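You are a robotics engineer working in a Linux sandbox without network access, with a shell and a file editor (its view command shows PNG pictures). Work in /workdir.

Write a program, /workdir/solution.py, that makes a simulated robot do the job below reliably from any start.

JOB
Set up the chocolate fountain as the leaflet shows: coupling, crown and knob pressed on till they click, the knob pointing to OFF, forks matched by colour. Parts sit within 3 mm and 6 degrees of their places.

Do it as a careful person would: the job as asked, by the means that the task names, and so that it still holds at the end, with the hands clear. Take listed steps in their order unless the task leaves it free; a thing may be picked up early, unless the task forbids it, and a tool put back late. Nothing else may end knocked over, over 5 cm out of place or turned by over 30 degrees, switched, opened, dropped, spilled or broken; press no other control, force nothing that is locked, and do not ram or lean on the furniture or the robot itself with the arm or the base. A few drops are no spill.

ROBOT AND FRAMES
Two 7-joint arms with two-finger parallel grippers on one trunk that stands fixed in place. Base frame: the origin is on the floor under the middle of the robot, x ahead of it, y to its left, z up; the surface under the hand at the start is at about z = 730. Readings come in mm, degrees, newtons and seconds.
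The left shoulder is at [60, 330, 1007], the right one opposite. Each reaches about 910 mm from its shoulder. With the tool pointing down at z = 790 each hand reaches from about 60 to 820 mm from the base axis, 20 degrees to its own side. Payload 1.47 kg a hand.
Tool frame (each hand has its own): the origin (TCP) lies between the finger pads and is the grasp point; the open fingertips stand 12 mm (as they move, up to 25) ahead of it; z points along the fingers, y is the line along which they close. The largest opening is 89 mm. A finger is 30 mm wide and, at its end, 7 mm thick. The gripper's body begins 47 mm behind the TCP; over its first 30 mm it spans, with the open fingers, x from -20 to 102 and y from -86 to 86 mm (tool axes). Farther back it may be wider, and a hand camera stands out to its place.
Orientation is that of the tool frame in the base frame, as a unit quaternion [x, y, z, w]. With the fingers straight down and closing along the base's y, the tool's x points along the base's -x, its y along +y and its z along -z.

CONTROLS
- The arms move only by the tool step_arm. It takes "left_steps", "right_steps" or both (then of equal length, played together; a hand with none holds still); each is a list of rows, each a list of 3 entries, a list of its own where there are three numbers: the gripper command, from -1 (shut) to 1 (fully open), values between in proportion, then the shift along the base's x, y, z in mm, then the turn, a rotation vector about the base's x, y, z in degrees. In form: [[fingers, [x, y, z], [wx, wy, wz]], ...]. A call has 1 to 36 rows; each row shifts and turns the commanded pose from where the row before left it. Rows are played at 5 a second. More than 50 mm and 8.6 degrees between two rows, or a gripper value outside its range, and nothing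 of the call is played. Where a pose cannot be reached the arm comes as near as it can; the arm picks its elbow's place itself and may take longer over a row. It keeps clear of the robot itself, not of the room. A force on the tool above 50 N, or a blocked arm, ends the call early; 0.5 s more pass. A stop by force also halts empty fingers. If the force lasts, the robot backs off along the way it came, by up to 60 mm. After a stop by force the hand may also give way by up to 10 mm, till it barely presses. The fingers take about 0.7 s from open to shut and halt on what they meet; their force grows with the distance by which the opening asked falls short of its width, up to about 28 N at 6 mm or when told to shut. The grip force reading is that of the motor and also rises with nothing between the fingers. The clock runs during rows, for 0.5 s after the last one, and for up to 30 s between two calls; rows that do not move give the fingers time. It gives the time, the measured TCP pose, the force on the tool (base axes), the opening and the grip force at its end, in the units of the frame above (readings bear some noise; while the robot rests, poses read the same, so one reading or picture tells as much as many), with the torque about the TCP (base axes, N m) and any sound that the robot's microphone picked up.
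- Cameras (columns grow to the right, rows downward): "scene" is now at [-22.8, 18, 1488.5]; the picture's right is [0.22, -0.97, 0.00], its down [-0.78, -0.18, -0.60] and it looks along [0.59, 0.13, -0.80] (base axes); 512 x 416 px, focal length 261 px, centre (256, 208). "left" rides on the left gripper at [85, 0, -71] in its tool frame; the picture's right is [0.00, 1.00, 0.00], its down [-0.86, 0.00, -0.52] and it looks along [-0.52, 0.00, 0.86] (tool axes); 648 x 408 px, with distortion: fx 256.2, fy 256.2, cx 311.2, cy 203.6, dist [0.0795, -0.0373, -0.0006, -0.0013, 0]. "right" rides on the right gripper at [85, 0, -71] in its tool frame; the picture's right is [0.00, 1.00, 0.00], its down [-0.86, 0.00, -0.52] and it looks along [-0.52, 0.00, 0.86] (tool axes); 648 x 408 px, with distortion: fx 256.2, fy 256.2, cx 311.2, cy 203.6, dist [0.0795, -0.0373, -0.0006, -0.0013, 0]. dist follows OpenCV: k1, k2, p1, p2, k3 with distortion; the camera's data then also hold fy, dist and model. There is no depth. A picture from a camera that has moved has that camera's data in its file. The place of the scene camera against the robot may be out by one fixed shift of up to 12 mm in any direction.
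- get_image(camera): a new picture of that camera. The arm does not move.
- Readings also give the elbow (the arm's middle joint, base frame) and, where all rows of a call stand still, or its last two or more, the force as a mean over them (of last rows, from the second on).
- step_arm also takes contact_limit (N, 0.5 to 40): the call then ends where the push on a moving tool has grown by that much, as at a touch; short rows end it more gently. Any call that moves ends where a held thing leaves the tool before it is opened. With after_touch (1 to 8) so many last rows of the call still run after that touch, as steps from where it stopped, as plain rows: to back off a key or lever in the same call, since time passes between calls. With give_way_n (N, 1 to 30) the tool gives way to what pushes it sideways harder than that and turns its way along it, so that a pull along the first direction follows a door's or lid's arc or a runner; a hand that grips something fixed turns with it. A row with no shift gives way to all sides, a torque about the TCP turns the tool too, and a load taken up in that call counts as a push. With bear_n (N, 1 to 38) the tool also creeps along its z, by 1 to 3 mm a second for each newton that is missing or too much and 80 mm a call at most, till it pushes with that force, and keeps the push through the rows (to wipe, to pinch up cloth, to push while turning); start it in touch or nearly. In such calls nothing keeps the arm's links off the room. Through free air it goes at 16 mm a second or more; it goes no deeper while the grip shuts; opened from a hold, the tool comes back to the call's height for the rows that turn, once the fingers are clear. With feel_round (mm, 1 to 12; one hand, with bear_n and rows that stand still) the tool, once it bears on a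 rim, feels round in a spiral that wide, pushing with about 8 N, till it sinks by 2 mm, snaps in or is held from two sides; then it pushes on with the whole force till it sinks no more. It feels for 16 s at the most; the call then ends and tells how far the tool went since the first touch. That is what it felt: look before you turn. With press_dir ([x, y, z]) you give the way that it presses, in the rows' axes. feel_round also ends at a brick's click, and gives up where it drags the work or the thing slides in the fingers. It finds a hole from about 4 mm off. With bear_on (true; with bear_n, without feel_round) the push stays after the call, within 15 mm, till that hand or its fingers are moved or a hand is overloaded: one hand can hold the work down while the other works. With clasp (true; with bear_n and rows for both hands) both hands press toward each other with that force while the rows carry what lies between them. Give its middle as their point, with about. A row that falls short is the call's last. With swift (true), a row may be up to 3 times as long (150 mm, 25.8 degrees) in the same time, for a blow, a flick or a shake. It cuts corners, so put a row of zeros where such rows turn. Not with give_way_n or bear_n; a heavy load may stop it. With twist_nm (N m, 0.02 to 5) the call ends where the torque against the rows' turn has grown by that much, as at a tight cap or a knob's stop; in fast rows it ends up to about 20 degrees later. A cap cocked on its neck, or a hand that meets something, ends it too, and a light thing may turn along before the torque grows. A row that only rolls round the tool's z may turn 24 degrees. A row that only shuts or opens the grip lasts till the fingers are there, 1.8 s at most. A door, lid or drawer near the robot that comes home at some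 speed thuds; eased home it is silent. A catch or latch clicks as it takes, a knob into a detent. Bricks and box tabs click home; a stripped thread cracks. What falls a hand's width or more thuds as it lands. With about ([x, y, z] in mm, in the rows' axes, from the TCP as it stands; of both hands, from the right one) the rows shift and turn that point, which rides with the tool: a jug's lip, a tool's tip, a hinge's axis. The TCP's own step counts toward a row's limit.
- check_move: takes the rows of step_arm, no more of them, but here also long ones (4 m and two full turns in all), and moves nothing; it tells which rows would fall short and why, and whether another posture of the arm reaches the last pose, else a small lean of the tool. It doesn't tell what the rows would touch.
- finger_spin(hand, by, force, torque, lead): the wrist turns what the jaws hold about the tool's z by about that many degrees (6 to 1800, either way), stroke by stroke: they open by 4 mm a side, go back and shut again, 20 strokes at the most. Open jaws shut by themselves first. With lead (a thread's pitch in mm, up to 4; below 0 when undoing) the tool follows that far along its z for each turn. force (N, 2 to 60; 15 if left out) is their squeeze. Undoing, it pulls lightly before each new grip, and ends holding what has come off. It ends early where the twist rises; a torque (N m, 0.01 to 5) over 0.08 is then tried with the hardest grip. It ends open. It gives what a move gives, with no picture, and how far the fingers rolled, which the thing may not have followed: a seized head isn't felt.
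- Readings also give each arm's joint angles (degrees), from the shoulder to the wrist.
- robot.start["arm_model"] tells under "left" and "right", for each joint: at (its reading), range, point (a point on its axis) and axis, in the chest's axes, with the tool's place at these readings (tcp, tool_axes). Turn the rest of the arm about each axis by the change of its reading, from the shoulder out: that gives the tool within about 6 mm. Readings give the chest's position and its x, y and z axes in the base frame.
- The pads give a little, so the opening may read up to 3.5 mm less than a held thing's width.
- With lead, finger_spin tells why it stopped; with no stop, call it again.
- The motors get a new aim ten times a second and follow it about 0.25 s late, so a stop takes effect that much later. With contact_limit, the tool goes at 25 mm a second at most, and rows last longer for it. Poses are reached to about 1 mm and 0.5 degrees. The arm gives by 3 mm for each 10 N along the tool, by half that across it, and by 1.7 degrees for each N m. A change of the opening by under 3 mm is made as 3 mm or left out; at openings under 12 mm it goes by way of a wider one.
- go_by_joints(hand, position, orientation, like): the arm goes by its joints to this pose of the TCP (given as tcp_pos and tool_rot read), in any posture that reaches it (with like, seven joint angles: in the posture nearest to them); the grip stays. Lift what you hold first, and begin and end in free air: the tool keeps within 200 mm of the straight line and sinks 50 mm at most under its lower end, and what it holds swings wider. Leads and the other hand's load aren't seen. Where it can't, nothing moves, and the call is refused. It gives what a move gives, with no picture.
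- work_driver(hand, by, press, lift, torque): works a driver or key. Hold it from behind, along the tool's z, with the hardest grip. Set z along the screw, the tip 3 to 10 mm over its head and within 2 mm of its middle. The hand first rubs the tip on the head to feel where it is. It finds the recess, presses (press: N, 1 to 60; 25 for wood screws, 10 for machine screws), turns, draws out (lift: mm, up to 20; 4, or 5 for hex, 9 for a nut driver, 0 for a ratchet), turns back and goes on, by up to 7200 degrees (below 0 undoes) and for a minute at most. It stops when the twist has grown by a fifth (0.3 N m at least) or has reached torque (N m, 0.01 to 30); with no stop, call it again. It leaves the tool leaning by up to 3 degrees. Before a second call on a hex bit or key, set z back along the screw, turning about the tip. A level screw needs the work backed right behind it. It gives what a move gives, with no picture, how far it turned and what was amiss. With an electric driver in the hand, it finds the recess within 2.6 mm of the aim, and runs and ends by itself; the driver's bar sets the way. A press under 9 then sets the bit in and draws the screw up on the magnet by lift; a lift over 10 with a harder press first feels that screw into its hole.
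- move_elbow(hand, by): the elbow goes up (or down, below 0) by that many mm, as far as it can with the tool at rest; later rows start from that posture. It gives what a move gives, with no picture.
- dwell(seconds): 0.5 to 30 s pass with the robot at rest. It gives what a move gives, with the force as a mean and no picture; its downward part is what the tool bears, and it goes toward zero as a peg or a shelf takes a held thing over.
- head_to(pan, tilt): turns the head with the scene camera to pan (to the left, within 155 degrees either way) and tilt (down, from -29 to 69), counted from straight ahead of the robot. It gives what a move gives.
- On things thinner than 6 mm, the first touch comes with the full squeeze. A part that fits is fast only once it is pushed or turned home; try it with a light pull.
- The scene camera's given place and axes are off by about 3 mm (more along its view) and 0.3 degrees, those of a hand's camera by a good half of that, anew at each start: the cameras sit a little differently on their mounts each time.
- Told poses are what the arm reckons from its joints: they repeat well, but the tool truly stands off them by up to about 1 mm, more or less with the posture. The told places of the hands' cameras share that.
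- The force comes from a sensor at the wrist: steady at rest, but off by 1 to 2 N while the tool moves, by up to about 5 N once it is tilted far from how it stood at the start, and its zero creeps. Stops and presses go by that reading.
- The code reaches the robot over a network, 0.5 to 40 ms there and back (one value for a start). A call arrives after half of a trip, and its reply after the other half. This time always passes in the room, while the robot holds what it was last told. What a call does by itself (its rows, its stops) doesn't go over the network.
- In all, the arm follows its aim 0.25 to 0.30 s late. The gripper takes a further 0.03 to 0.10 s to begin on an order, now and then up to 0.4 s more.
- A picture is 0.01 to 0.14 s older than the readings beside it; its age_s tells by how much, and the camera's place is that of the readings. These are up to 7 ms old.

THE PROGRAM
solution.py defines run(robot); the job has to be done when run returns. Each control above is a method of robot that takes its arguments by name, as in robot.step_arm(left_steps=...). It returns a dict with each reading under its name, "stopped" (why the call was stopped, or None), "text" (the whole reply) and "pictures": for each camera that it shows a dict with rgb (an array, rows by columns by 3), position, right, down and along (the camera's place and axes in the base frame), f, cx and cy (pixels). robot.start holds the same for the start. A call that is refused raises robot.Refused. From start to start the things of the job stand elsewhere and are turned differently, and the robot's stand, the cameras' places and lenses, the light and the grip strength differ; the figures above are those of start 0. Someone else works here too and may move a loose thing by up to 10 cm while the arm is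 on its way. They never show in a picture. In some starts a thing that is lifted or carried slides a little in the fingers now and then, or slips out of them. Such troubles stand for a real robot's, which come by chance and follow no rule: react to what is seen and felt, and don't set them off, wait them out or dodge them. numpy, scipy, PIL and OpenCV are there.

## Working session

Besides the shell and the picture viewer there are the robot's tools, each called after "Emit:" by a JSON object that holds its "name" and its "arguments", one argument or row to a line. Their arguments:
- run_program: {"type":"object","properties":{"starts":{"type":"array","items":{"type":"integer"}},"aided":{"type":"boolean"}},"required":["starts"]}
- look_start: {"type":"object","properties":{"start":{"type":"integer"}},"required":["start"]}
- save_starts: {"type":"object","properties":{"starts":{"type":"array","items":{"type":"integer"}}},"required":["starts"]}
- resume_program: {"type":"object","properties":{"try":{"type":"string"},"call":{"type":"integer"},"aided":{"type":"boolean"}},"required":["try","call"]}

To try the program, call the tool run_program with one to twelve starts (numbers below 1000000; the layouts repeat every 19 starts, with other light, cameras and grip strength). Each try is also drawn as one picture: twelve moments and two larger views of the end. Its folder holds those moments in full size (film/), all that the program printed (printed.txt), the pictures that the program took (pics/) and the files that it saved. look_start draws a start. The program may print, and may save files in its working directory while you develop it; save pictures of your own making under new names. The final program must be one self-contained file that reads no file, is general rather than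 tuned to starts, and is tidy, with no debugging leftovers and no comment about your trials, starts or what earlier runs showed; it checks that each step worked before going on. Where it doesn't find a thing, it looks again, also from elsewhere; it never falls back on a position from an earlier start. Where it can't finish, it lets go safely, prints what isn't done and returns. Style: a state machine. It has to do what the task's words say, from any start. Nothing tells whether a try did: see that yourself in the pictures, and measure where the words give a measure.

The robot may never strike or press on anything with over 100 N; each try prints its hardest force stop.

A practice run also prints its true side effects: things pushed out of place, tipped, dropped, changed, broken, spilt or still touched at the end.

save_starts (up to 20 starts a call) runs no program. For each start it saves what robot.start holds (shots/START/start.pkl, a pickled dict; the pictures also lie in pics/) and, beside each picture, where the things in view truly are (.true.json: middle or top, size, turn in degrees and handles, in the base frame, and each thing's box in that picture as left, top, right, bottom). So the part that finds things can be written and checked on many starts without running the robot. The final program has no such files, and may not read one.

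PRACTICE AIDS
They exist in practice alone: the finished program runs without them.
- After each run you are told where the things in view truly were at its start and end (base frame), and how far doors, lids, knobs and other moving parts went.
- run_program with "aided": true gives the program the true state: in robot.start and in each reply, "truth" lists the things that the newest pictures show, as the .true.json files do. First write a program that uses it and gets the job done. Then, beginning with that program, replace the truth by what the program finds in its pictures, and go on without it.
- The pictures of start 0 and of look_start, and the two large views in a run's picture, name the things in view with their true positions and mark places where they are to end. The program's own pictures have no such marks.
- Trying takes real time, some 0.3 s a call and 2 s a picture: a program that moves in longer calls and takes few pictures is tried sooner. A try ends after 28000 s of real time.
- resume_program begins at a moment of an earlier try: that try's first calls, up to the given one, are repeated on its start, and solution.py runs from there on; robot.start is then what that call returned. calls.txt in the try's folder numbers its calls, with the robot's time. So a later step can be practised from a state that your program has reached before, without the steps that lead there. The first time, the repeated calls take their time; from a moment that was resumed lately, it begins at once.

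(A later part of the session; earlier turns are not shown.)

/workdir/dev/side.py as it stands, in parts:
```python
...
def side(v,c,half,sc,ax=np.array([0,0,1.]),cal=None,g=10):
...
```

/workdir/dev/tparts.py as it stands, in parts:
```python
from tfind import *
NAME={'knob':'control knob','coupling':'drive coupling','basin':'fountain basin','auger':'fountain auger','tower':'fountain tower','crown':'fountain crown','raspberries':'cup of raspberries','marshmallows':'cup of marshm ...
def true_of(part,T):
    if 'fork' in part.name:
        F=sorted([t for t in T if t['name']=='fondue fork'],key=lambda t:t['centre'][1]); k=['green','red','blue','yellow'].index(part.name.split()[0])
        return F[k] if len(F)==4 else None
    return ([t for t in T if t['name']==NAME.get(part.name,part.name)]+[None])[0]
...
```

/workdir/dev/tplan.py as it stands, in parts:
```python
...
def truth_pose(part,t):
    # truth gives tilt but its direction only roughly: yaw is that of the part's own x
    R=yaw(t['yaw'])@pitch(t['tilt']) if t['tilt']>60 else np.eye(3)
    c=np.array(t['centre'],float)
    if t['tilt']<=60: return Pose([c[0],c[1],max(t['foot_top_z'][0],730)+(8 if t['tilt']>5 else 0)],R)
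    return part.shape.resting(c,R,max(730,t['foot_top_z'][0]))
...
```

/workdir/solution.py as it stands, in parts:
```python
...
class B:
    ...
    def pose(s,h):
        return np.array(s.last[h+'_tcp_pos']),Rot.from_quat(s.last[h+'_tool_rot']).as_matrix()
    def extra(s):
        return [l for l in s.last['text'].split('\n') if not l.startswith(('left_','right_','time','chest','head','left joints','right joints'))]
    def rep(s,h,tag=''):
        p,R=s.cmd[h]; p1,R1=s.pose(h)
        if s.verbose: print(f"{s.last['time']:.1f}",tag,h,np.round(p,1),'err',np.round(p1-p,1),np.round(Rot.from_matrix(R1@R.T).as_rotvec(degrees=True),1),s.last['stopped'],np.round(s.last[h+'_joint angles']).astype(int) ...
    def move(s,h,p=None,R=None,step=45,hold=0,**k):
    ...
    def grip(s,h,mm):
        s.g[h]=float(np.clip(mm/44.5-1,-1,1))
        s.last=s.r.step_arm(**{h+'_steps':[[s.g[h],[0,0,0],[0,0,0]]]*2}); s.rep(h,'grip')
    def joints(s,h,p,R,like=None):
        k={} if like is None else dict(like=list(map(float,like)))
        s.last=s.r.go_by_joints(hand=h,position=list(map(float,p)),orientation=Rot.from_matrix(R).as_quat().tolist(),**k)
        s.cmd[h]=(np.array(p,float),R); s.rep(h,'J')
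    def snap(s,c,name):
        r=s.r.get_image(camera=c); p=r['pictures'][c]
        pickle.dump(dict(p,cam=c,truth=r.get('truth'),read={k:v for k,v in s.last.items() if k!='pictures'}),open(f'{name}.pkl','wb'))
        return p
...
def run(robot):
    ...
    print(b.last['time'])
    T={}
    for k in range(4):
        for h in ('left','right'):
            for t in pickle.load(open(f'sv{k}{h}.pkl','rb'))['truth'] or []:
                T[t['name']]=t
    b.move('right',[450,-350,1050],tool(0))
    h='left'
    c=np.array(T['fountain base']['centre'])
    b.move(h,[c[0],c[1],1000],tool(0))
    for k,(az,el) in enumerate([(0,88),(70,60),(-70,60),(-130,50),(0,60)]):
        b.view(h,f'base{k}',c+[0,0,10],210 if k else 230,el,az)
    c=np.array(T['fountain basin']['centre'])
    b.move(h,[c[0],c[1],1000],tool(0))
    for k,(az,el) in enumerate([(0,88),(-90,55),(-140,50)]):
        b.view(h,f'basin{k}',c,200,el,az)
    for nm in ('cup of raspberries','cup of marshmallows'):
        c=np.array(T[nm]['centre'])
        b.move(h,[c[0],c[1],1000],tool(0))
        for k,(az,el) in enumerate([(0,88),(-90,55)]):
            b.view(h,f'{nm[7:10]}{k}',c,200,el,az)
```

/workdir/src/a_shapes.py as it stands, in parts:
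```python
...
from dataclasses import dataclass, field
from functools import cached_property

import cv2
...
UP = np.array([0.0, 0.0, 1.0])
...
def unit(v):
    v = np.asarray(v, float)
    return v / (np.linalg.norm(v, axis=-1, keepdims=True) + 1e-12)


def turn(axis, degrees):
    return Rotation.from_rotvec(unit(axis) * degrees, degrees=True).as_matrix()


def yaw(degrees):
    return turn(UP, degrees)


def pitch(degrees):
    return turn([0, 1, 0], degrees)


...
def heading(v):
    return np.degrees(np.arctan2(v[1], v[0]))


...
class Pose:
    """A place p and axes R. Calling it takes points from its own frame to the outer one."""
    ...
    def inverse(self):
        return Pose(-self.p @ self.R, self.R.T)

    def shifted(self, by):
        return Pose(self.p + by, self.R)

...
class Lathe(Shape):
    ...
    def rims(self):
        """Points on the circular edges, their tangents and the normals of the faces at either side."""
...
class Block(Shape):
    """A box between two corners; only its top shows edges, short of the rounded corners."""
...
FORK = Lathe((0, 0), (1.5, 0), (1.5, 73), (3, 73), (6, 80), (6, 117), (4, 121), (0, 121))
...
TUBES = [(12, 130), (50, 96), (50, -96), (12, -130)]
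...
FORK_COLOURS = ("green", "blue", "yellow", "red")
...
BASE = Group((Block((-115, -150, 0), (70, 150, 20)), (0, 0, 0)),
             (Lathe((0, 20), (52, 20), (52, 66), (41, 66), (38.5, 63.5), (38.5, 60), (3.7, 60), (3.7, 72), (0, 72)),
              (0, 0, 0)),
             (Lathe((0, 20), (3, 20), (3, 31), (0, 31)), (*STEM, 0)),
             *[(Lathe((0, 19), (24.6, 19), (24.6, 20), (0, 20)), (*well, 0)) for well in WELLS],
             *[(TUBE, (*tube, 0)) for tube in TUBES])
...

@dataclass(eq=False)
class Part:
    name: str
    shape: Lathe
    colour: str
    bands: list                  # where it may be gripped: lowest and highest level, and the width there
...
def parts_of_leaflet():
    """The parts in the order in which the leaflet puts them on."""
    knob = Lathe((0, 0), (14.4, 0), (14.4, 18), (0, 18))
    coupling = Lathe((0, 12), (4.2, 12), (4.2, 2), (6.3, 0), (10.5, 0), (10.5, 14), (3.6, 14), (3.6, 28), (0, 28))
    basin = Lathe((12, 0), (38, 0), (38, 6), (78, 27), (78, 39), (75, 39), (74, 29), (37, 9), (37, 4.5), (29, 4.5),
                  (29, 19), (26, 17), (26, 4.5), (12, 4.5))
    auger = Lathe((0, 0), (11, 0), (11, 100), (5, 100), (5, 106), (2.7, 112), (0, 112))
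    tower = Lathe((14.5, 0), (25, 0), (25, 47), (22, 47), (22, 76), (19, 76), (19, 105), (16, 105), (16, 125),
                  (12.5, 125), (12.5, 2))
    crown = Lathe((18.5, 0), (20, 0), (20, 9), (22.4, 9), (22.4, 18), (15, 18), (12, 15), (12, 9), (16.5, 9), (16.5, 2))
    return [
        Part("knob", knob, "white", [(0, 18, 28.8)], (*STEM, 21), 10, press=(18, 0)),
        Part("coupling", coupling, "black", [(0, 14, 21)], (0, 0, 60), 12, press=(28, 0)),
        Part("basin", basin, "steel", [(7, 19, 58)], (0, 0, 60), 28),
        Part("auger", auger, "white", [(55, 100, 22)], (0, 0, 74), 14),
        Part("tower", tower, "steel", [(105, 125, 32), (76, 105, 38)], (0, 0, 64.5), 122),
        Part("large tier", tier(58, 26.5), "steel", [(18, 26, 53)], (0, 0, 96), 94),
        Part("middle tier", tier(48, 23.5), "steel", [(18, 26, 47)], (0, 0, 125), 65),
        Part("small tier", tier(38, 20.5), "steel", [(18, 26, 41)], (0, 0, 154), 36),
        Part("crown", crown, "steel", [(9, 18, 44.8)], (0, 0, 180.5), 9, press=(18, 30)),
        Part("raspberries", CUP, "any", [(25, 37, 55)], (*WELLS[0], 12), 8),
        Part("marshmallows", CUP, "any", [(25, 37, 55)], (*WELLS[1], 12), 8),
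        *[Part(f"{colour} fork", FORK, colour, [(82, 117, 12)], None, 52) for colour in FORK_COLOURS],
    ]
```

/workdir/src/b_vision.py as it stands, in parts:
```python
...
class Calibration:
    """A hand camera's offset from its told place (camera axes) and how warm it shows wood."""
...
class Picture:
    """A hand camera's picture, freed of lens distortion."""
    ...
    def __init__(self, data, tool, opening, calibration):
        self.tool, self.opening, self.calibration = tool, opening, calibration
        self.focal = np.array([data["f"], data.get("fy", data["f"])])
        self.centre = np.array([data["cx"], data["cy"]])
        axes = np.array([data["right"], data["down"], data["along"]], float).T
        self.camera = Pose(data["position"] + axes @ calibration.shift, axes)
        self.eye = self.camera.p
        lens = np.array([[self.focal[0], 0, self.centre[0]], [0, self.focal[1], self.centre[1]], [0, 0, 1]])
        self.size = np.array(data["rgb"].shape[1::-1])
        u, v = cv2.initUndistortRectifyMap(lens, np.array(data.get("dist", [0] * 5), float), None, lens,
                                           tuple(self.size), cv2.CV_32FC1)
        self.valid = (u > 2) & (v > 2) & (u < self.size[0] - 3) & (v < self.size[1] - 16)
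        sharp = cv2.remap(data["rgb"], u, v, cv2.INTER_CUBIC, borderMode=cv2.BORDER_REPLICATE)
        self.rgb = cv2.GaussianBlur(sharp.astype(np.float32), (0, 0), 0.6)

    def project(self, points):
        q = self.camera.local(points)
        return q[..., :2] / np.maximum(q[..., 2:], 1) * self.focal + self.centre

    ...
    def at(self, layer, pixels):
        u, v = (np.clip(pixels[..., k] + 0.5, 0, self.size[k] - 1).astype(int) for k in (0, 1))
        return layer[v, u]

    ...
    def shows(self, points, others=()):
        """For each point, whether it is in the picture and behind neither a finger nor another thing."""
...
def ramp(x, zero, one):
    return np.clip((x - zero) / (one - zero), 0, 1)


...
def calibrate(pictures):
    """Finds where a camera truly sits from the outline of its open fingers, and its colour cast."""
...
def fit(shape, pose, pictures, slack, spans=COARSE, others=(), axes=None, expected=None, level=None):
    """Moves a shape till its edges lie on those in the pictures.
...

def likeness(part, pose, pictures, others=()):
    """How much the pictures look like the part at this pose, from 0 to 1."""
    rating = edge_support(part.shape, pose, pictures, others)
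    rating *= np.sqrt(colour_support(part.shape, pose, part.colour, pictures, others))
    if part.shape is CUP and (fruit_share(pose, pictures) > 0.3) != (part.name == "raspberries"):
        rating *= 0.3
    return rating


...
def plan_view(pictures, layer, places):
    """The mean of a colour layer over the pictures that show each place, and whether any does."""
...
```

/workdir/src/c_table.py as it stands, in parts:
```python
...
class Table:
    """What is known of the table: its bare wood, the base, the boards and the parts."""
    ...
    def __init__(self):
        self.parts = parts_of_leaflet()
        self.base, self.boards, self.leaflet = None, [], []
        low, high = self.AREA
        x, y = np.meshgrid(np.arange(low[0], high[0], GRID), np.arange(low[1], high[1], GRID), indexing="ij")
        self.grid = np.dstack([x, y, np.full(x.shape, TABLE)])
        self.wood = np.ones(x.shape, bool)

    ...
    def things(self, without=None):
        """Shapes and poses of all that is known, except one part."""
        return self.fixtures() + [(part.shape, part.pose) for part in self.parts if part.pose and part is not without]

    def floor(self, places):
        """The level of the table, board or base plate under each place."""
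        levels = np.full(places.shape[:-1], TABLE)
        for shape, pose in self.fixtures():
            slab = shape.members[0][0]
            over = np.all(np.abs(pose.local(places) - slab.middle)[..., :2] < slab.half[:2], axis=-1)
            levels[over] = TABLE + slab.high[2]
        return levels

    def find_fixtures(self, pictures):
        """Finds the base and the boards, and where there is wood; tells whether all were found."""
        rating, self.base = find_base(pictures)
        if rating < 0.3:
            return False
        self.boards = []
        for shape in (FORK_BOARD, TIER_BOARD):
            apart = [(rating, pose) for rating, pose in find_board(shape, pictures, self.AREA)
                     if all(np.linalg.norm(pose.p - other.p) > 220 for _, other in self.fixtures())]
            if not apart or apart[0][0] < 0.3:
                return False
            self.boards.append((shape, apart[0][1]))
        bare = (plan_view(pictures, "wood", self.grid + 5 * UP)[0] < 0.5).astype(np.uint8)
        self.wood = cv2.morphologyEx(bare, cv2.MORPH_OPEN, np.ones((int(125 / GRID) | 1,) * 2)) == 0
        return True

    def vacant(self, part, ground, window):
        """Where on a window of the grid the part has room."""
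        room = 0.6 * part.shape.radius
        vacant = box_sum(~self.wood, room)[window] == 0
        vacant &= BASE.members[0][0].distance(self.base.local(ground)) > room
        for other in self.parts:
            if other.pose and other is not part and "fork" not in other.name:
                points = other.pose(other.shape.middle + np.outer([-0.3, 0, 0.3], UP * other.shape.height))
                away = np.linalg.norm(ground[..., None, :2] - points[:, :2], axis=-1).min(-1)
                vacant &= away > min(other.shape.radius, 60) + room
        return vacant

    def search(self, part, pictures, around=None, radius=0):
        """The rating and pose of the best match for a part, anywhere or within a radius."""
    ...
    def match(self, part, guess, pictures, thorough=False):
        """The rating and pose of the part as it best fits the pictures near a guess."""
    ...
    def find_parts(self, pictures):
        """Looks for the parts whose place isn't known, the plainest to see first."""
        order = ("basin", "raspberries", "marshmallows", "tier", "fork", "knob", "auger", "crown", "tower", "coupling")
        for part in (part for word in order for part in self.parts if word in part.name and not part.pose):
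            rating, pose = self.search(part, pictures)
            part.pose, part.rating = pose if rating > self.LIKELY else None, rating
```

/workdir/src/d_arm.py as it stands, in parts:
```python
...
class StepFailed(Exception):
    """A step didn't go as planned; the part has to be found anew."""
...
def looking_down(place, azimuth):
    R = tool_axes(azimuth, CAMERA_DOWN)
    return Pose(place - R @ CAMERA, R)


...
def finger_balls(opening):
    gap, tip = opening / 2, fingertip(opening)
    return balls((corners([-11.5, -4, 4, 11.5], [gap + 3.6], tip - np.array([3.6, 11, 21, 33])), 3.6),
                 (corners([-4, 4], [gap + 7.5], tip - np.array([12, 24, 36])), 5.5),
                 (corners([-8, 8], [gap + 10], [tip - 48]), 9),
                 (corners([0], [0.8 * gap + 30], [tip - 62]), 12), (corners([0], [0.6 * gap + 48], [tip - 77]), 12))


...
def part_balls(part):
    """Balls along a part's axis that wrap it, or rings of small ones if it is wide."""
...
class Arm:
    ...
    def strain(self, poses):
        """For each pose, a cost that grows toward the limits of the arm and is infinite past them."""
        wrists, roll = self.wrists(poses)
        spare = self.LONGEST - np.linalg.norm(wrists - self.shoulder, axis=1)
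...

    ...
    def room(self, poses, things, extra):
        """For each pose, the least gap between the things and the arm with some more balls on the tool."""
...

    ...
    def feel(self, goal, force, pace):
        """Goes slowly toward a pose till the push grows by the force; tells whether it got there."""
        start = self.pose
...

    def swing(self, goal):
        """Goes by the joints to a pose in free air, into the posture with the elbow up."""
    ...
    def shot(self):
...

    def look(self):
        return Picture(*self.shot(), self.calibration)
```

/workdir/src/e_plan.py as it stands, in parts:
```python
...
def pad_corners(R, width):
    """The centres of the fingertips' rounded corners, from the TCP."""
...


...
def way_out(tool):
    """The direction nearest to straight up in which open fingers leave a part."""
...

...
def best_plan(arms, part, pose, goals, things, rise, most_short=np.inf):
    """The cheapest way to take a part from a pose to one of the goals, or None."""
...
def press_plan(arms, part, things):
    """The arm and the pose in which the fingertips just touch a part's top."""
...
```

```bash
cd /workdir; python3 - <<'E'
s=open('src/c_table.py').read()
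s=s.replace("self.base, self.boards, self.leaflet = None, [], []","self.base, self.boards = None, []")
s=s.replace('''    def floor(self, places):''','''    def obstacles(self, without=None):
        """All that the arms keep clear of; the leaflet leans back behind the boards."""
        foot = np.mean([pose.p for _, pose in self.boards], axis=0) + [170, 0, 0]
        return self.things(without) + [(LEAFLET, Pose(foot, pitch(35)))]

    def floor(self, places):''')
s=s.replace('''        bare = (plan_view''','''        self.match_forks(pictures)
        bare = (plan_view''')
s=s.replace('''    def vacant(self''','''    def match_forks(self, pictures):
        """Gives each fork the tube whose ring has its colour."""
        ring = np.array([yaw(a)[0] for a in range(0, 360, 30)]) * 7.5
        rings = self.base(np.array([ring + (*tube, 70) for tube in TUBES]))
        shares = np.array([plan_view(pictures, colour, rings)[0].mean(1) for colour in FORK_COLOURS])
        order = max(permutations(range(len(TUBES))), key=lambda order: shares[range(len(order)), order].sum())
        for part in self.parts:
            if part.shape is FORK:
                part.seat = (*TUBES[order[FORK_COLOURS.index(part.colour)]], 20)

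    def vacant(self''')
s=s.replace("part.pose, part.rating = pose if rating > self.LIKELY else None, rating","part.pose = pose if rating > self.LIKELY else None")
open('src/c_table.py','w').write(s)
s=open('src/a_shapes.py').read()
s=s.replace("from functools import cached_property\n","from enum import Enum, auto\nfrom functools import cached_property\nfrom itertools import permutations\n")
s=s.replace("\n\n\n@dataclass(eq=False)\nclass Part","\nLEAFLET = Block((0, -225, 0), (100, 225, 335))\n\n\n@dataclass(eq=False)\nclass Part")
open('src/a_shapes.py','w').write(s)
s=open('src/b_vision.py').read()
s=s.replace('''def likeness(''','''def along_mark(part, pose, pictures):
    """The knob's pose, turned about its axis till its x points along the red mark; None if no mark shows."""
    spokes = np.array([yaw(a)[:, 0] for a in range(360)])
    points = pose(spokes[:, None] * np.arange(6.0, 13.0)[:, None] + UP * part.shape.height)
    red = np.zeros(360)
    for picture in pictures:
        warm, green = (picture.at(layer, picture.project(points)) for layer in picture.chroma)
        red += (np.maximum(np.median(green) - green - 0.06, 0) * ramp(warm, 0.1, 0.3)).mean(1)
    if red.max() < 0.05:
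        return None
    return pose @ Pose(R=yaw(heading(np.maximum(red - 0.4 * red.max(), 0) @ spokes)))


def likeness(''')
open('src/b_vision.py','w').write(s)
E
cat > src/f_job.py <<'E'
# ---------------------------------------------------------------- the job

class State(Enum):
    SURVEY = auto()
    FIND = auto()
    PICK = auto()
    CARRY = auto()
    SEAT = auto()
    PRESS = auto()
    CHECK = auto()
    DONE = auto()


class Job:
    """The state machine. Each state's method does one step, checks it and names the next state."""

    MOST_FAILURES = 6
    OFF = 90                     # where the knob's mark points, from the base's x
    IN_HAND = (3, 0.3, 3, 0.7, 3, 0.7)
    BASE_SLACK = (4, 4, 1.5, 0.1, 0.1, 2)

    def __init__(self, robot):
        self.arms = [Arm(robot, "left"), Arm(robot, "right")]
        self.table = Table()
        self.arm = self.plan = self.held = self.goal = None
        self.clicked, self.calibrated, self.failures = False, False, 0

    @property
    def part(self):
        """The first part of the leaflet that isn't on yet."""
        return next((part for part in self.table.parts if not part.placed), None)

    def run(self):
        state = State.SURVEY
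        while state is not State.DONE:
            try:
                state = getattr(self, state.name.lower())()
            except StepFailed as failure:
                print(f"{self.part.name}: {failure}")
                state = self.recover()
        self.finish()

    # ------------------------------------------------------------ moving about

    def load(self):
        """The balls of the fingers and of what they hold, in the tool's frame."""
        rows = finger_balls(self.arm.opening)
        if self.held:
            carried = part_balls(self.part)
            rows = np.vstack([rows, np.c_[self.held(carried[:, :3]), carried[:, 3]]])
        return rows

    def obstacles(self):
        return self.table.obstacles(self.part if self.held else None)

    def travel(self, goal):
        self.arm.travel(goal, self.obstacles(), self.load(), 32 if self.held else 48)

    def in_the_clear(self, pose, gap):
        """The nearest pose above or short of the given one that is in reach and clear of all things."""
        back = unit((self.arm.shoulder - pose.p) * [1, 1, 0])
        steps = sorted(((up, by) for up in range(0, 200, 15) for by in range(0, 200, 25)), key=lambda s: s[0] + 2 * s[1])
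        poses = [pose.shifted(UP * up + back * by) for up, by in steps]
        good = np.isfinite(self.arm.strain(poses)) & (self.arm.room(poses, self.obstacles(), self.load()) > gap)
        if not good.any():
            raise StepFailed("there is no room for the hand")
        return poses[good.argmax()]

    def rise(self, height):
        pose = self.arm.pose
        if pose.p[2] < height - 5:
            self.arm.move(pose.shifted(UP * (height - pose.p[2])))

    def use(self, arm):
        """Sends the arm that has worked so far home if it is another one's turn."""
        if self.arm and self.arm is not arm:
            self.travel(self.arm.home)
            self.arm.swing(self.arm.home)
        self.arm = arm

    def view_of(self, part, aside):
        """A picture from above a part, some way to its side."""
        middle = part.pose(part.shape.middle)
        azimuth = heading(middle - self.arm.shoulder)
        eye = middle + UP * (part.shape.height / 2 + 165) + yaw(azimuth) @ [10, aside, 0]
        self.travel(self.in_the_clear(looking_down(eye, azimuth), 20))
        if self.arm.asked != OPEN:
            self.arm.grip(OPEN)
        return self.arm.look()

    def goals(self):
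        turns = [self.OFF] if self.part.name == "knob" else AZIMUTHS
        return [self.table.base @ Pose(self.part.seat, yaw(a)) for a in turns]

    def plan_with(self, arms):
        part = self.part
        return best_plan(arms, part, part.pose, self.goals(), self.table.obstacles(part), part.travel + 40,
                         7 if part.press else 2)

    # ------------------------------------------------------------ the states

    def survey(self):
        """Looks over the whole table and finds the base, the boards and the parts not yet known."""
        for self.arm in self.arms:
            self.arm.grip(OPEN)
            self.rise(1070)
        for arm in self.arms:
            if not arm.swing(arm.home):
                arm.move(arm.home)
        pictures = []
        for arm, columns in zip(self.arms, ((520, 230), (-330, -60))):
            shots = []
            for y, rows in zip(columns, ((320, 490, 660), (660, 490, 320))):
                for x in rows:
                    arm.move(looking_down(np.array([x, y, 1120.0]), 0))
                    shots.append(arm.shot())
            arm.move(arm.home)
            if not self.calibrated:
                arm.calibration = calibrate([Picture(*shot, Calibration()) for shot in shots])
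            pictures += [Picture(*shot, arm.calibration) for shot in shots]
        self.arm, self.calibrated = None, True
        if not self.table.find_fixtures(pictures):
            raise StepFailed("the base or a board isn't in sight")
        self.table.find_parts(pictures)
        if not self.part.pose:
            raise StepFailed("it isn't in sight")
        return State.FIND

    def find(self):
        """Looks at the next part from close by and plans how to take it."""
        part, table = self.part, self.table
        if not part.pose:
            return State.SURVEY
        plan = self.plan_with(self.arms)
        self.use(plan.arm if plan else min(self.arms, key=lambda arm: np.linalg.norm(arm.shoulder - part.pose.p)))
        pictures = [self.view_of(part, aside) for aside in (-45, 45)]
        expected = part.pose
        rating, pose = table.match(part, expected, pictures, thorough=True)
        if rating < table.SURE:
            rating, pose = max((rating, pose), table.search(part, pictures, expected(part.shape.middle), 130),
                               key=lambda match: match[0])
        if rating < table.LIKELY:
            part.pose = None
            raise StepFailed("it isn't where it was")
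        part.pose = pose
        if np.linalg.norm(pose(part.shape.middle) - expected(part.shape.middle)) > 30:
            return State.FIND
        if part.name == "knob":
            part.pose = along_mark(part, pose, pictures) or pose
        self.plan = self.plan_with([self.arm]) or self.plan_with(self.arms)
        if not self.plan:
            raise StepFailed("no grasp leads to its place")
        self.goal = table.base.inverse() @ self.plan.goal
        self.use(self.plan.arm)
        return State.PICK

    def pick(self):
        """Comes down over the part, looks once more, grips it and lifts it."""
        arm, part, grasp = self.arm, self.part, self.plan.grasp
        tool = part.pose @ grasp.tool
        top = part.pose(part.shape.rims[0])[:, 2].max()
        height = top + 12 - (tool.p[2] + pad_corners(tool.R, grasp.width)[:, 2].min() - 4)
        self.travel(tool.shifted(way_out(tool) * max(height, 25)))
        picture = arm.look()
        arm.grip(grasp.width + PLAY)
        others = self.table.things(part)
        pose = fit(part.shape, part.pose, [picture], (3, 3, 1, 1, 1, 0.01), others=others, axes=np.eye(3))
        if np.linalg.norm(pose.p - part.pose.p) > 5 or likeness(part, pose, [picture], others) < self.table.LIKELY:
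            raise StepFailed("it has moved")
        part.pose, tool = pose, pose @ grasp.tool
        arm.move(tool.shifted(way_out(tool) * (height - 6)))
        if not arm.feel(tool, 6, 4):
            raise StepFailed("the fingers met something")
        arm.grip(0)
        if abs(arm.opening + 1 - grasp.width) > 3.5:
            raise StepFailed("the grip is not as wide as the part")
        self.held = arm.pose.inverse() @ pose
        self.held = self.held.shifted([0, -self.held(part.shape.middle)[1], 0])
        arm.move(arm.pose.shifted(UP * (50 if part.shape is FORK else 28)), 12)
        return State.CARRY

    def over_goal(self, height):
        return (self.table.base @ self.goal).shifted(UP * height) @ self.held.inverse()

    def take_aim(self):
        """Measures the part in the fingers and the base in one picture, so that the camera's errors cancel."""
        part, table, picture = self.part, self.table, self.arm.look()
        tool = picture.tool
        pose = fit(part.shape, tool @ self.held, [picture], self.IN_HAND, axes=tool.R)
        if part.name == "knob":
            pose = along_mark(part, pose, [picture]) or pose
        self.held = tool.inverse() @ pose
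        others = [(part.shape, pose)] + [(other.shape, other.pose) for other in table.parts if other.placed]
        table.base = fit(BASE, table.base, [picture], self.BASE_SLACK, others=others)

    def carry(self):
        """Brings the part over its place."""
        part = self.part
        hover = self.over_goal(part.travel + 20)
        short = -unit(hover.R[:, 0] * [1, 1, 0]) * (part.shape.radius + 25)
        self.travel(self.in_the_clear(hover.shifted(short), 15))
        self.take_aim()
        self.travel(self.over_goal(part.travel + 12))
        self.take_aim()
        return State.SEAT

    def height_left(self):
        return (self.arm.pose @ self.held).p[2] - (self.table.base @ self.goal).p[2]

    def seat(self):
        """Lowers the part onto its seat, presses it home if it clicks, and lets go."""
        arm, part, short = self.arm, self.part, self.plan.grasp.short
        arm.move(self.over_goal(part.travel + 5))
        arm.feel(self.over_goal(short or -4), 5, 2)
        self.clicked = "click" in arm.text
        if self.height_left() > (part.travel - 4 if part.press else 3):
            raise StepFailed("it caught on the way down")
        if part.press and not short and not self.clicked:
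            arm.feel(self.over_goal(-14), 32, 1)
            self.clicked = "click" in arm.text
        self.let_go()
        return State.PRESS if part.press and not self.clicked else State.CHECK

    def let_go(self):
        arm = self.arm
        self.part.pose, self.held = arm.pose @ self.held, None
        arm.grip(self.plan.grasp.width + PLAY)
        top = max(pose(shape.rims[0])[:, 2].max() for shape, pose in self.table.things()
                  if isinstance(shape, Lathe) and np.linalg.norm((pose.p - self.part.pose.p)[:2]) < 30)
        self.rise(top + 45)

    def press(self):
        """Pushes the part home with the fingertips."""
        part = self.part
        part.pose = self.table.base @ self.goal
        arm, tool = press_plan([self.arm], part, self.table.obstacles(part))
        arm.grip(part.press[1])
        self.travel(tool.shifted(UP * (part.travel + 5)))
        arm.feel(tool.shifted(-14 * UP), 34, 1)
        self.clicked = "click" in arm.text
        self.rise(tool.p[2] + 30)
        return State.CHECK

    def check(self):
        """Looks whether the part sits at its place."""
        part, table = self.part, self.table
        picture = self.view_of(part, 45)
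        others = table.things(part)
        table.base = fit(BASE, table.base, [picture], self.BASE_SLACK,
                         others=[(other.shape, other.pose) for other in table.parts if other.placed or other is part])
        goal = table.base @ self.goal
        pose = fit(part.shape, goal, [picture], (4, 4, 1.5, 3, 3, 0.01), others=others)
        part.pose, part.placed, self.failures = goal, True, 0
        return State.FIND if self.part else State.DONE

    def recover(self):
        """Backs off after a failed step; gives up once one part has failed too often."""
        self.failures += 1
        if self.held:
            self.let_go()
        if self.arm:
            self.rise(self.arm.pose.p[2] + 40)
        return State.FIND if self.failures < self.MOST_FAILURES else State.DONE

    def finish(self):
        self.use(None)
        left = [part.name for part in self.table.parts if not part.placed]
        print("Not done: " + ", ".join(left) if left else "The fountain is set up.")


def run(robot):
    Job(robot).run()
E
cat > dev/hooks.py <<'E'


# ================================================================ DEV HOOKS (not part of the final program)
import pickle as _pk, time as _tm, traceback as _tb
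np.set_printoptions(suppress=True, precision=1, linewidth=200)
_D = dict(n=0, job=None, truth=None, t0=_tm.time(), state='')
_NAME={'knob':'control knob','coupling':'drive coupling','basin':'fountain basin','auger':'fountain auger','tower':'fountain tower','crown':'fountain crown','raspberries':'cup of raspberries','marshmallows':'cup of marshmallows'}
def _log(*a): print(*a, flush=True)
class _Spy:
    def __init__(s, r): s._r = r; s.start = r.start; s.Refused = r.Refused; s.time = 0; s.calls = 0
    def __getattr__(s, name):
        f = getattr(s._r, name)
        def call(**k):
            s.calls += 1
            try: rep = f(**k)
            except s._r.Refused as e: _log('   REFUSED', name, e); raise
            if name == 'get_image': _D['truth'] = rep.get('truth'); return rep
            s.time = rep.get('time', s.time)
            ex = [l for l in rep['text'].split('\n') if not l.startswith(('left_','right_','time','chest','head','left joints','right joints','stops so far','hardest'))]
            h = k.get('hand') or ('left' if 'left_steps' in k else 'right')
            opts = {a: b for a, b in k.items() if 'steps' not in a and a not in ('hand','position','orientation','like')}
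            if h + '_tcp_pos' in rep:
                line = f"   #{s.calls} {s.time:.0f}s {name[:4]} {h[0]} {opts or ''} p{np.array(rep[h+'_tcp_pos'])} F{np.array(rep[h+'_wrist_force'])} o{rep[h+'_opening']} j{np.round(rep[h+'_joint angles']).astype(int).tolist()} {[e[:150] for e in ex] or ''}"
                if ex or opts: _log(line)
                _D['moves'].write(line + '\n'); _D['moves'].flush()
            else: _log('   ', name, rep['text'][:300])
            return rep
        return call
_shot = Arm.shot
def _shot2(self):
    sh = _shot(self); j = _D['job']; _D['n'] += 1
    d = dict(sh[0]); d['rgb'] = cv2.imencode('.png', d['rgb'])[1]
    _pk.dump(dict(data=d, tool=(sh[1].p, sh[1].R), opening=sh[2], cal=(self.calibration.shift, self.calibration.warmth), side=self.side, truth=_D['truth'],
                  base=j.table.base and (j.table.base.p, j.table.base.R), boards=[(p.p, p.R) for _, p in j.table.boards], held=j.held and (j.held.p, j.held.R), goal=j.goal and (j.goal.p, j.goal.R),
                  parts=[(p.name, p.pose and (p.pose.p, p.pose.R), p.placed, p.seat) for p in j.table.parts], part=j.part and j.part.name),
             open(f"p{_D['n']:03d}_{(j.part.name if j.part else 'end').replace(' ','')[:6]}_{_D['state']}.pkl", 'wb'))
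    return sh
Arm.shot = _shot2
def _err(part, pose):
    if pose is None: return 'None'
    c = pose(part.shape.middle); o = f'{c} t{pose.tilt:.1f}'
    T = [t for t in _D['truth'] or [] if t['name'] == _NAME.get(part.name, 'fondue fork' if 'fork' in part.name else part.name)]
    if T:
        t = min(T, key=lambda t: np.linalg.norm(c - t['centre'])); o += f" err{c - t['centre']} tt{t['tilt']}"
    return o
def _berr(b):
    T = [t for t in _D['truth'] or [] if t['name'] == 'fountain base']
    return f'base{b.p} {heading(b.R[:,0]):.1f}' + (f" err{(b(BASE.middle)-T[0]['centre'])[:2]}" if T else '')
def _wrap(name):
    f = getattr(Job, name)
    def g(self, *a, **k):
        part = self.part
        if name in [s.name.lower() for s in State]:
            _D['state'] = name
            _log(f"{name.upper()} {part and part.name} [#{_D['spy'].calls} p{_D['n']} {_D['spy'].time:.0f}s real {_tm.time()-_D['t0']:.0f}s]")
        r = f(self, *a, **k)
        if name == 'survey':
            _log('  ', _berr(self.table.base), [p.p[:2] for _, p in self.table.boards], [a.calibration for a in self.arms])
            _log('  ', '; '.join(f'{p.name} {p.pose(p.shape.middle).round().astype(int)} t{p.pose.tilt:.0f}' if p.pose else p.name + ' NONE' for p in self.table.parts if not p.placed))
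        if name == 'find' and r is State.PICK:
            pl = self.plan; a, b = part.pose @ pl.grasp.tool, pl.goal @ pl.grasp.tool
            _log('  ', _err(part, part.pose), f'plan {pl.arm.side} c{pl.cost:.1f} lean{np.degrees(np.arcsin(pl.grasp.tool.R[2,0])):.0f} az{heading(a.R[:,0]):.0f}>{heading(b.R[:,0]):.0f} short{pl.grasp.short:.1f}')
        if name == 'pick' and self.held: _log('  ', _err(part, part.pose), 'open', self.arm.opening, 'held', self.held(part.shape.middle), self.held.axis * 57.3)
        if name == 'take_aim': _log('   aim held', self.held(part.shape.middle), self.held.axis * 57.3, _err(part, self.arm.pose @ self.held), _berr(self.table.base))
        if name == 'height_left': _log(f'   left {r:.1f}')
        if name == 'check':
            T = _D['truth'] or []; b = self.table.base
            _log('   goal', _err(part, b @ self.goal), 'clicked', self.clicked, [(t['foot_top_z'], t['yaw']) for t in T if t['name'] == _NAME.get(part.name, part.name)])
        return r
    setattr(Job, name, g)
for _n in [s.name.lower() for s in State if s is not State.DONE] + ['take_aim', 'height_left']: _wrap(_n)
_match = Table.match
def _match2(self, part, guess, pictures, thorough=False):
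    r = _match(self, part, guess, pictures, thorough)
    if thorough: _log(f'   match {part.name} {r[0]:.2f}')
    return r
Table.match = _match2
def run(robot):
    _D['moves'] = open('moves.txt', 'w'); _D['spy'] = spy = _Spy(robot); _D['job'] = job = Job(spy)
    try: job.run()
    except Exception: _log(_tb.format_exc())
    _log(f"END robot {spy.time:.0f}s real {_tm.time()-_D['t0']:.0f}s calls {spy.calls} pics {_D['n']}")
E
cat > build.sh <<'E'
#!/bin/bash
# build.sh [dev] : joins the modules into solution.py
cd /workdir; cat src/*.py > solution.py
[ "$1" = dev ] && cat dev/hooks.py >> solution.py
python3 -c "import ast;ast.parse(open('solution.py').read())" && wc -l solution.py
E
chmod +x build.sh; ./build.sh dev
```

```text
1565 solution.py
```

Emit:
{"name": "run_program", "arguments": {
  "starts": [0],
  "aided": true
}}

```text
start 0: the program ran to its end; ended at 321 s after 211 calls; force stops 0; side effects: none; picture: runs/008_start0/film.png
truly, at the start (base frame, mm): fountain base middle [556.0, 160.0, 766.0], turned -95.0 degrees; fountain basin middle [562.0, 440.0, 759.0], turned -90.0 degrees; fountain auger middle [550.0, -240.0, 796.0], turned -90.0 degrees; fountain tower middle [671.0, -303.0, 793.0], turned -28.0 degrees; large tier middle [635.0, -90.0, 753.0], turned -90.0 degrees; middle tier middle [502.0, -80.0, 753.0], turned -90.0 degrees; small tier middle [399.0, -293.0, 749.0], turned -69.0 degrees; cup of raspberries middle [425.0, 610.0, 758.0], turned -101.0 degrees; cup of marshmallows middle [373.0, 352.0, 756.0], turned -120.0 degrees; fondue fork middle [679.0, 442.0, 801.0], turned -90.0 degrees; fondue fork middle [679.0, 554.0, 801.0], turned -90.0 degrees; fondue fork middle [679.0, 386.0, 801.0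], turned -90.0 degrees; fondue fork middle [679.0, 498.0, 801.0], turned -90.0 degrees; drive coupling middle [357.0, -70.0, 740.0], turned 91.0 degrees; fountain crown middle [518.0, -183.0, 749.0], turned -161.0 degrees; control knob middle [439.0, -167.0, 749.0], turned 81.0 degrees
truly, at the end (base frame, mm): fountain base middle [552.0, 168.0, 766.0], turned -84.0 degrees; fountain basin middle [562.0, 440.0, 759.0], turned -90.0 degrees; fountain auger middle [550.0, -240.0, 796.0], turned -90.0 degrees; fountain tower middle [671.0, -303.0, 793.0], turned -28.0 degrees; large tier middle [635.0, -90.0, 753.0], turned -90.0 degrees; middle tier middle [502.0, -80.0, 753.0], turned -90.0 degrees; small tier middle [399.0, -293.0, 749.0], turned -69.0 degrees; cup of raspberries middle [425.0, 610.0, 758.0], turned -101.0 degrees; cup of marshmallows middle [373.0, 352.0, 756.0], turned -120.0 degrees; fondue fork middle [679.0, 442.0, 801.0], turned -90.0 degrees; fondue fork middle [679.0, 554.0, 801.0], turned -90.0 degrees; fondue fork middle [679.0, 386.0, 801.0], turned -90.0 degrees; fondue fork middle [679.0, 498.0, 801.0], turned -90.0 degrees; drive coupling middle [357.0, -70.0, 740.0], turned 91.0 degrees; fountain crown middle [518.0, -183.0, 749.0], turned -161.0 degrees; control knob middle [482.0, 160.0, 759.0], turned -87.0 degrees
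] F[-13.4   3.1  15.8] o28.4 j[-138, -14, 167, 149, 29, -7, -14] 
knob: the left arm fell short of its pose
FIND knob [#147 p32 231s real 391s]
   match knob 0.43
   [487.3 164.  758.9] t0.0 err[ 1.3 -0.  -0.1] tt0 plan right c1.4 lean20 az33>26 short0.0
PICK knob [#157 p34 252s real 418s]
   #163 258s step r {'contact_limit': 6} p[489.2 165.9 782.6] F[-0.3  0.1  0.6] o40.5 j[28, 42, 25, 98, -44, 29, 48] 
   [487.1 164.  758.9] t0.6 err[ 1.1 -0.  -0.1] tt0 open 29.3 held [-10.5  -0.   21.4] [ 19.7  -0.3 -53.8]
CARRY knob [#165 p35 261s real 433s]
   aim held [-13.6  -0.1  27.4] [ 23.3  -0.1 -52.4] [448.7 146.  782.9] t4.3 err[-0.3 -0.  -2.1] tt10 base[578.  156.  730.4] -4.7 err[35.5  8.8]
   aim held [-15.2  -0.   29.9] [ 26.3  -0.  -50.9] [483.5 163.5 781. ] t3.4 err[-0.5 -0.5 -3. ] tt10 base[577.3 155.2 730.8] -4.8 err[  0.9 -14.9]
SEAT knob [#173 p37 269s real 449s]
   #175 271s step r {'contact_limit': 5} p[483.5 164.6 803.5] F[ 0.   0.6 -8.1] o28.4 j[30, 37, 20, 105, -54, 21, 59] ["stopped in row 5 (right hand): the force on the tool changed by as much as was asked; the commanded pose now lies on the row's line, as far along as t"]
   left 9.2
knob: it caught on the way down
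FIND knob [#178 p37 275s real 458s]
   match knob 0.36
   [482.8 163.6 759.3] t0.0 err[ 1.8 -1.4  0.3] tt0 plan left c1.3 lean20 az-13>-20 short0.0
PICK knob [#187 p39 292s real 478s]
   #193 299s step l {'contact_limit': 6} p[486.2 163.1 783.9] F[0.6 0.1 0.6] o40.7 j[-16, 15, 30, 143, -57, 9, 55] 
   [483.  164.3 759.1] t0.5 err[ 2.  -0.7  0.1] tt0 open 28.4 held [-11.4  -0.   22.2] [ 19.5  -0.1 -53.9]
CARRY knob [#195 p40 302s real 492s]
   aim held [-14.9   0.2  25. ] [ 22.3  -0.  -52.8] [443.  178.5 788.3] t3.2 err[-0.   0.5 -2.7] tt12 base[578.5 155.2 730.6] -4.6 err[ 42.1 -20. ]
   aim held [-15.9   0.4  26.6] [ 23.7  -0.1 -52.2] [484.6 163.  780.2] t1.3 err[-0.4 -0.  -3.8] tt10 base[578.9 155.8 730.4] -3.9 err[  1.4 -12.7]
SEAT knob [#203 p42 310s real 511s]
   #205 312s step l {'contact_limit': 5} p[489.3 160.3 803.5] F[ 2.8 -2.2 -7.8] o28.8 j[-26, 13, 40, 143, -71, 8, 68] ["stopped in row 4 (left hand): the force on the tool changed by as much as was asked; the commanded pose now lies on the row's line, as far along as th"]
   left 12.4
knob: it caught on the way down
Not done: knob, coupling, basin, auger, tower, large tier, middle tier, small tier, crown, raspberries, marshmallows, green fork, blue fork, yellow fork, red fork
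END robot 321s real 525s calls 211 pics 42
```

```bash
cd /workdir; head -45 runs/008_start0/printed.txt | cut -c1-330; sed -n 20,62p runs/008_start0/moves.txt | cut -c1-150
```

```text
SURVEY knob [#0 p0 0s real 0s]
   base[580.3 157.2 730.7] -5.4 err[ 1.9 -0.7] [array([554.6, 470.4]), array([ 551.2, -145.4])] [Calibration(shift=array([-1.1, -1.5,  0.7]), warmth=np.float32(0.58203936)), Calibration(shift=array([ 0.5,  1.8, -2.9]), warmth=np.float32(0.47205448))]
   knob [ 440 -167  749] t0; coupling [357 -70 741] t89; basin [564 440 760] t0; auger [ 551 -240  796] t0; tower [ 672 -303  792] t0; large tier [636 -90 753] t0; middle tier [503 -80 753] t0; small tier [ 401 -293  749] t9; crown [ 519 -183  749] t0; raspberries [428 606 758] t0; marshmallows [376 352 754] t15; green fork [682
FIND knob [#32 p12 40s real 107s]
   match knob 0.79
   [ 440.1 -169.3  749. ] t0.0 err[ 1.1 -2.3  0. ] tt0 plan left c3.2 lean10 az-131>55 short0.0
PICK knob [#37 p14 78s real 144s]
   #43 87s step l {'contact_limit': 6} p[ 433.4 -174.6  771.5] F[0.  0.  0.7] o40.5 j[16, 56, 48, 87, -36, 54, -60] 
   [ 437.7 -170.2  748.5] t0.5 err[-1.3 -3.2 -0.5] tt0 open 28.4 held [-9.7  0.  21.8] [  9.7   0.  -56.5]
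CARRY knob [#45 p15 90s real 158s]
   aim held [-13.8  -0.6  22.4] [ 10.9   0.  -56.3] [461.7 131.2 789.3] t1.1 err[-0.3  0.2 -1.7] tt1 base[578.3 158.6 730.8] -5.5 err[-0.1  0.8]
   aim held [-14.6  -0.9  23. ] [ 11.1  -0.1 -56.2] [485.3 167.3 782.1] t0.5 err[-0.7  0.3 -1.9] tt2 base[578.9 158.4 730.6] -5.4 err[0.5 0.5]
SEAT knob [#53 p17 103s real 181s]
   #55 106s step l {'contact_limit': 5} p[493.3 172.4 791.6] F[-1.1 -0.6  1. ] o28.4 j[13, 14, 9, 133, -25, 31, 88] ["stopped in row 8 (left hand): the force on the tool changed by as much as was asked; the commanded pose now lies on the row's line, as far along as th"]
   left 5.7
   #56 110s step l {'contact_limit': 32} p[493.2 172.6 781.9] F[-10.3  -1.5  21.7] o28.4 j[14, 15, 8, 133, -26, 29, 89] ['heard: snap']
knob: the left arm fell short of its pose
FIND knob [#59 p17 114s real 198s]
   match knob 0.44
   [487.1 166.6 759.1] t0.0 err[1.1 0.6 0.1] tt0 plan right c1.3 lean20 az34>40 short0.0
PICK knob [#67 p19 129s real 218s]
   #73 136s step r {'contact_limit': 6} p[489.  168.2 782.6] F[0.1 0.2 0.5] o40.5 j[59, 40, -10, 100, 1, 22, 18] 
   [486.9 166.5 759. ] t0.6 err[ 0.9  0.5 -0. ] tt0 open 29.3 held [-10.5  -0.   21.8] [ 19.4  -0.2 -53.9]
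CARRY knob [#75 p20 139s real 231s]
   aim held [-14.7   0.1  28. ] [ 22.7  -0.  -52.6] [453.2 141.1 783.6] t3.9 err[-0.8 -0.9 -3.4] tt11 base[578.6 158.8 730.6] -5.1 err[32.2 14.8]
   aim held [-18.5   0.5  31. ] [ 28.7   0.1 -49.6] [483.8 166.8 780.6] t6.4 err[-1.2 -3.2 -5.4] tt11 base[577.8 158.7 730.7] -5.7 err[  0.4 -15.1]
SEAT knob [#83 p22 146s real 248s]
   #85 148s step r {'contact_limit': 5} p[482.9 170.4 804.8] F[ 1.2  1.5 -8.8] o28.8 j[47, 34, 3, 111, 2, 5, -6] ["stopped in row 5 (right hand): the force on the tool changed by as much as was asked; the commanded pose now lies on the row's line, as far along as t"]
   left 8.0
knob: it caught on the way down
FIND knob [#88 p22 152s real 257s]
   match knob 0.38
   [481.5 170.2 759.4] t0.0 err[ 1.5 -0.8  0.4] tt0 plan left c1.3 lean20 az-13>-21 short0.0
PICK knob [#97 p24 169s real 278s]
   #103 175s step l {'contact_limit': 6} p[485.  169.9 782.8] F[ 0.3 -0.1  0.9] o41.1 j[53, 13, -26, 147, 30, 2, -14] 
   [481.6 170.5 759.2] t0.4 err[ 1.6 -0.5  0.2] tt0 open 28.4 held [-11.  -0.  21.] [ 19.6   0.3 -53.8]
CARRY knob [#105 p25 178s real 292s]
   aim held [-14.4   0.4  24.3] [ 22.6   0.2 -52.6] [445.6 181.6 787.3] t3.6 err[-0.4 -0.4 -2.7] tt12 base[577.9 157.5 730.9] -5.9 err[ 39.6 -20.2]
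   aim held [-14.9   0.5  25.5] [ 24.8   0.2 -51.7] [483.7 166.9 779.1] t2.8 err[-0.3 -0.1 -2.9] tt9 base[578.7 156.9 730.6] -5.4 err[  1.3 -11. ]
SEAT knob [#113 p27 185s real 309s]
   #115 188s step l {'contact_limit': 5} p[488.7 165.8 794.2] F[-2.9  0.  -6.3] o28.8 j[36, 11, -7, 149, 38, -7, -26] ["stopped in row 7 (left hand): the force on the tool changed by as much as was asked; the commanded pose now lies on the row's line, as far along as th"]
   left 4.2
   #116 192s step l {'contact_limit': 32} p[488.7 165.9 786. ] F[-14.1   2.4  17.7] o28.4 j[24, 13, 5, 149, 36, -10, -25] 
knob: the left arm fell short of its pose
FIND knob [#119 p27 198s real 330s]
   #32 40s step r  p[ 344.1 -445.5 1055.6] F[0.1 0.5 0.5] o88.9 j[-1, -64, -22, 156, -14, 56, -11] 
   #33 74s step l  p[ 387.6 -174.4 1055.6] F[0.4 0.5 1.2] o88.9 j[35, 3, 23, 111, -6, 35, 9] 
   #34 76s step l  p[ 388.7 -172.8  817.9] F[0.6 0.4 1.2] o88.9 j[52, 26, 1, 123, -37, 1, 37] 
   #36 78s step l  p[ 460.6 -119.3  819.2] F[0.2 0.  1.1] o88.9 j[28, 27, 15, 123, -33, 1, 21] 
   #38 82s step l  p[ 435.7 -173.9  818.8] F[-0.1  0.1  0.5] o88.9 j[13, 52, 51, 87, -34, 57, -62] 
   #39 83s step l  p[ 436.  -174.1  797.4] F[-0.3  0.2  0.7] o88.9 j[14, 54, 50, 86, -35, 56, -62] 
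   #41 85s step l  p[ 436.  -174.   797.3] F[-0.2  0.2  0.5] o40.5 j[14, 54, 50, 87, -35, 56, -62] 
   #42 86s step l  p[ 434.1 -174.9  789.3] F[0.3 0.3 0.6] o40.5 j[15, 54, 49, 87, -36, 55, -61] 
   #43 87s step l {'contact_limit': 6} p[ 433.4 -174.6  771.5] F[0.  0.  0.7] o40.5 j[16, 56, 48, 87, -36, 54, -60] 
   #44 88s step l  p[ 433.5 -174.6  771.5] F[-0.2  0.2  0.8] o28.4 j[16, 56, 48, 87, -36, 54, -60] 
   #45 90s step l  p[ 433.7 -175.3  800.4] F[-0.1  0.5  0.4] o28.4 j[15, 53, 49, 86, -35, 56, -61] 
   #46 91s step l  p[ 433.8 -174.9  813.4] F[-0.2  0.   0.3] o28.4 j[14, 52, 50, 86, -34, 58, -61] 
   #47 95s step l  p[451.  -17.9 813.6] F[0.1 0.3 0.7] o28.4 j[8, 21, 33, 125, -23, 29, 20] 
   #48 99s step l  p[467.9 138.8 813.7] F[0.  0.1 0.5] o28.4 j[16, 10, 13, 133, -20, 37, 99] 
   #50 100s step l  p[467.9 138.3 843.7] F[0.  0.3 0.5] o28.4 j[15, 7, 13, 132, -17, 42, 96] 
   #51 102s step l  p[493.1 173.7 843.7] F[ 0.  -0.1  0.8] o28.4 j[12, 6, 12, 133, -18, 37, 79] 
   #52 103s step l  p[493.5 173.2 807.4] F[ 0.  -0.1  0.6] o28.4 j[12, 12, 10, 134, -22, 33, 82] 
   #54 104s step l  p[493.5 173.1 801. ] F[0.2 0.2 0.6] o28.4 j[13, 12, 10, 133, -24, 32, 87] 
   #55 106s step l {'contact_limit': 5} p[493.3 172.4 791.6] F[-1.1 -0.6  1. ] o28.4 j[13, 14, 9, 133, -25, 31, 88] ["stopped in row 8 (left hand): th
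   #56 110s step l {'contact_limit': 32} p[493.2 172.6 781.9] F[-10.3  -1.5  21.7] o28.4 j[14, 15, 8, 133, -26, 29, 89] ['heard: snap']
   #57 112s step l  p[492.8 173.  781.5] F[-1.5  1.4  0.1] o40.0 j[14, 15, 8, 134, -26, 29, 89] 
   #58 113s step l  p[493.5 174.7 800.8] F[0.2 0.2 0.6] o40.5 j[13, 12, 9, 134, -24, 32, 88] 
   #59 114s step l  p[493.5 175.  840.9] F[-0.2  0.   0.5] o40.5 j[13, 7, 10, 133, -20, 38, 84] 
   #60 117s step l  p[ 493.1  175.7 1055.1] F[0.2 0.1 0.9] o40.5 j[13, -8, 11, 112, -10, 71, 72] 
   #61 120s step l  p[ 344.1  444.8 1054.6] F[0.5 0.1 1.1] o40.5 j[9, -68, -28, 156, -25, 59, -2] 
   #62 121s go_b l  p[ 343.6  445.6 1055.5] F[0.6 0.  1.1] o40.5 j[-31, -59, -1, 156, 18, 57, -38] 
   #63 126s step r  p[ 502.1  117.3 1055. ] F[ 0.1 -0.1  0.5] o88.9 j[34, 8, 11, 105, 2, 36, -5] 
   #64 128s step r  p[503.  116.7 826.4] F[-0.1  0.2  0.4] o88.9 j[38, 28, 7, 119, -4, 2, -3] 
   #66 129s step r  p[434.4 175.5 826.7] F[-0.2  0.2  0. ] o88.9 j[58, 28, -5, 119, -5, 3, 10] 
   #68 131s step r  p[489.9 167.9 826.7] F[ 0.1 -0.1  0.2] o88.9 j[60, 34, -10, 101, 1, 26, 17] 
   #69 132s step r  p[490.2 168.9 808.4] F[0.  0.1 0.2] o88.9 j[60, 37, -11, 101, 0, 24, 18] 
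   #71 134s step r  p[490.2 168.8 808.2] F[ 0.  -0.2  0.5] o40.5 j[60, 37, -11, 101, 0, 24, 18] 
   #72 134s step r  p[489.1 168.4 801.8] F[ 0.  -0.4  0.8] o40.5 j[60, 37, -10, 101, 0, 23, 18] 
   #73 136s step r {'contact_limit': 6} p[489.  168.2 782.6] F[0.1 0.2 0.5] o40.5 j[59, 40, -10, 100, 1, 22, 18] 
   #74 137s step r  p[489.  168.4 783. ] F[-0.1  0.4  0.5] o28.8 j[59, 40, -10, 100, 1, 22, 18] 
   #75 139s step r  p[490.8 165.5 807.3] F[ 3.  -0.2 -9.7] o29.3 j[59, 36, -10, 101, 1, 25, 18] 
   #76 140s step r  p[489.9 167.4 846.6] F[  0.2   0.1 -11.6] o29.9 j[59, 32, -10, 100, 1, 30, 17] 
   #77 141s step r  p[456.9 144.3 845.7] F[  0.2   0.2 -10.1] o29.9 j[59, 26, -9, 111, -2, 24, 14] 
   #78 142s step r  p[456.1 144.5 814.9] F[-3.2 -0.2 -5.7] o29.3 j[60, 29, -9, 112, -2, 20, 14] 
   #80 143s step r  p[458.6 143.6 829.3] F[  0.8  -0.7 -10.2] o29.3 j[59, 28, -9, 111, -1, 22, 14] 
   #81 145s step r  p[486.5 169.  829.2] F[-1.3 -1.  -9.5] o29.3 j[49, 32, 0, 105, 2, 19, -3] 
   #82 146s step r  p[486.  170.7 816.4] F[-3.3  0.4 -6.1] o28.8 j[50, 34, 0, 106, 1, 17, -3] 
   #84 147s step r  p[483.5 169.5 811.5] F[-4.7  1.  -5.7] o28.8 j[47, 34, 3, 111, 2, 6, -6] 
```

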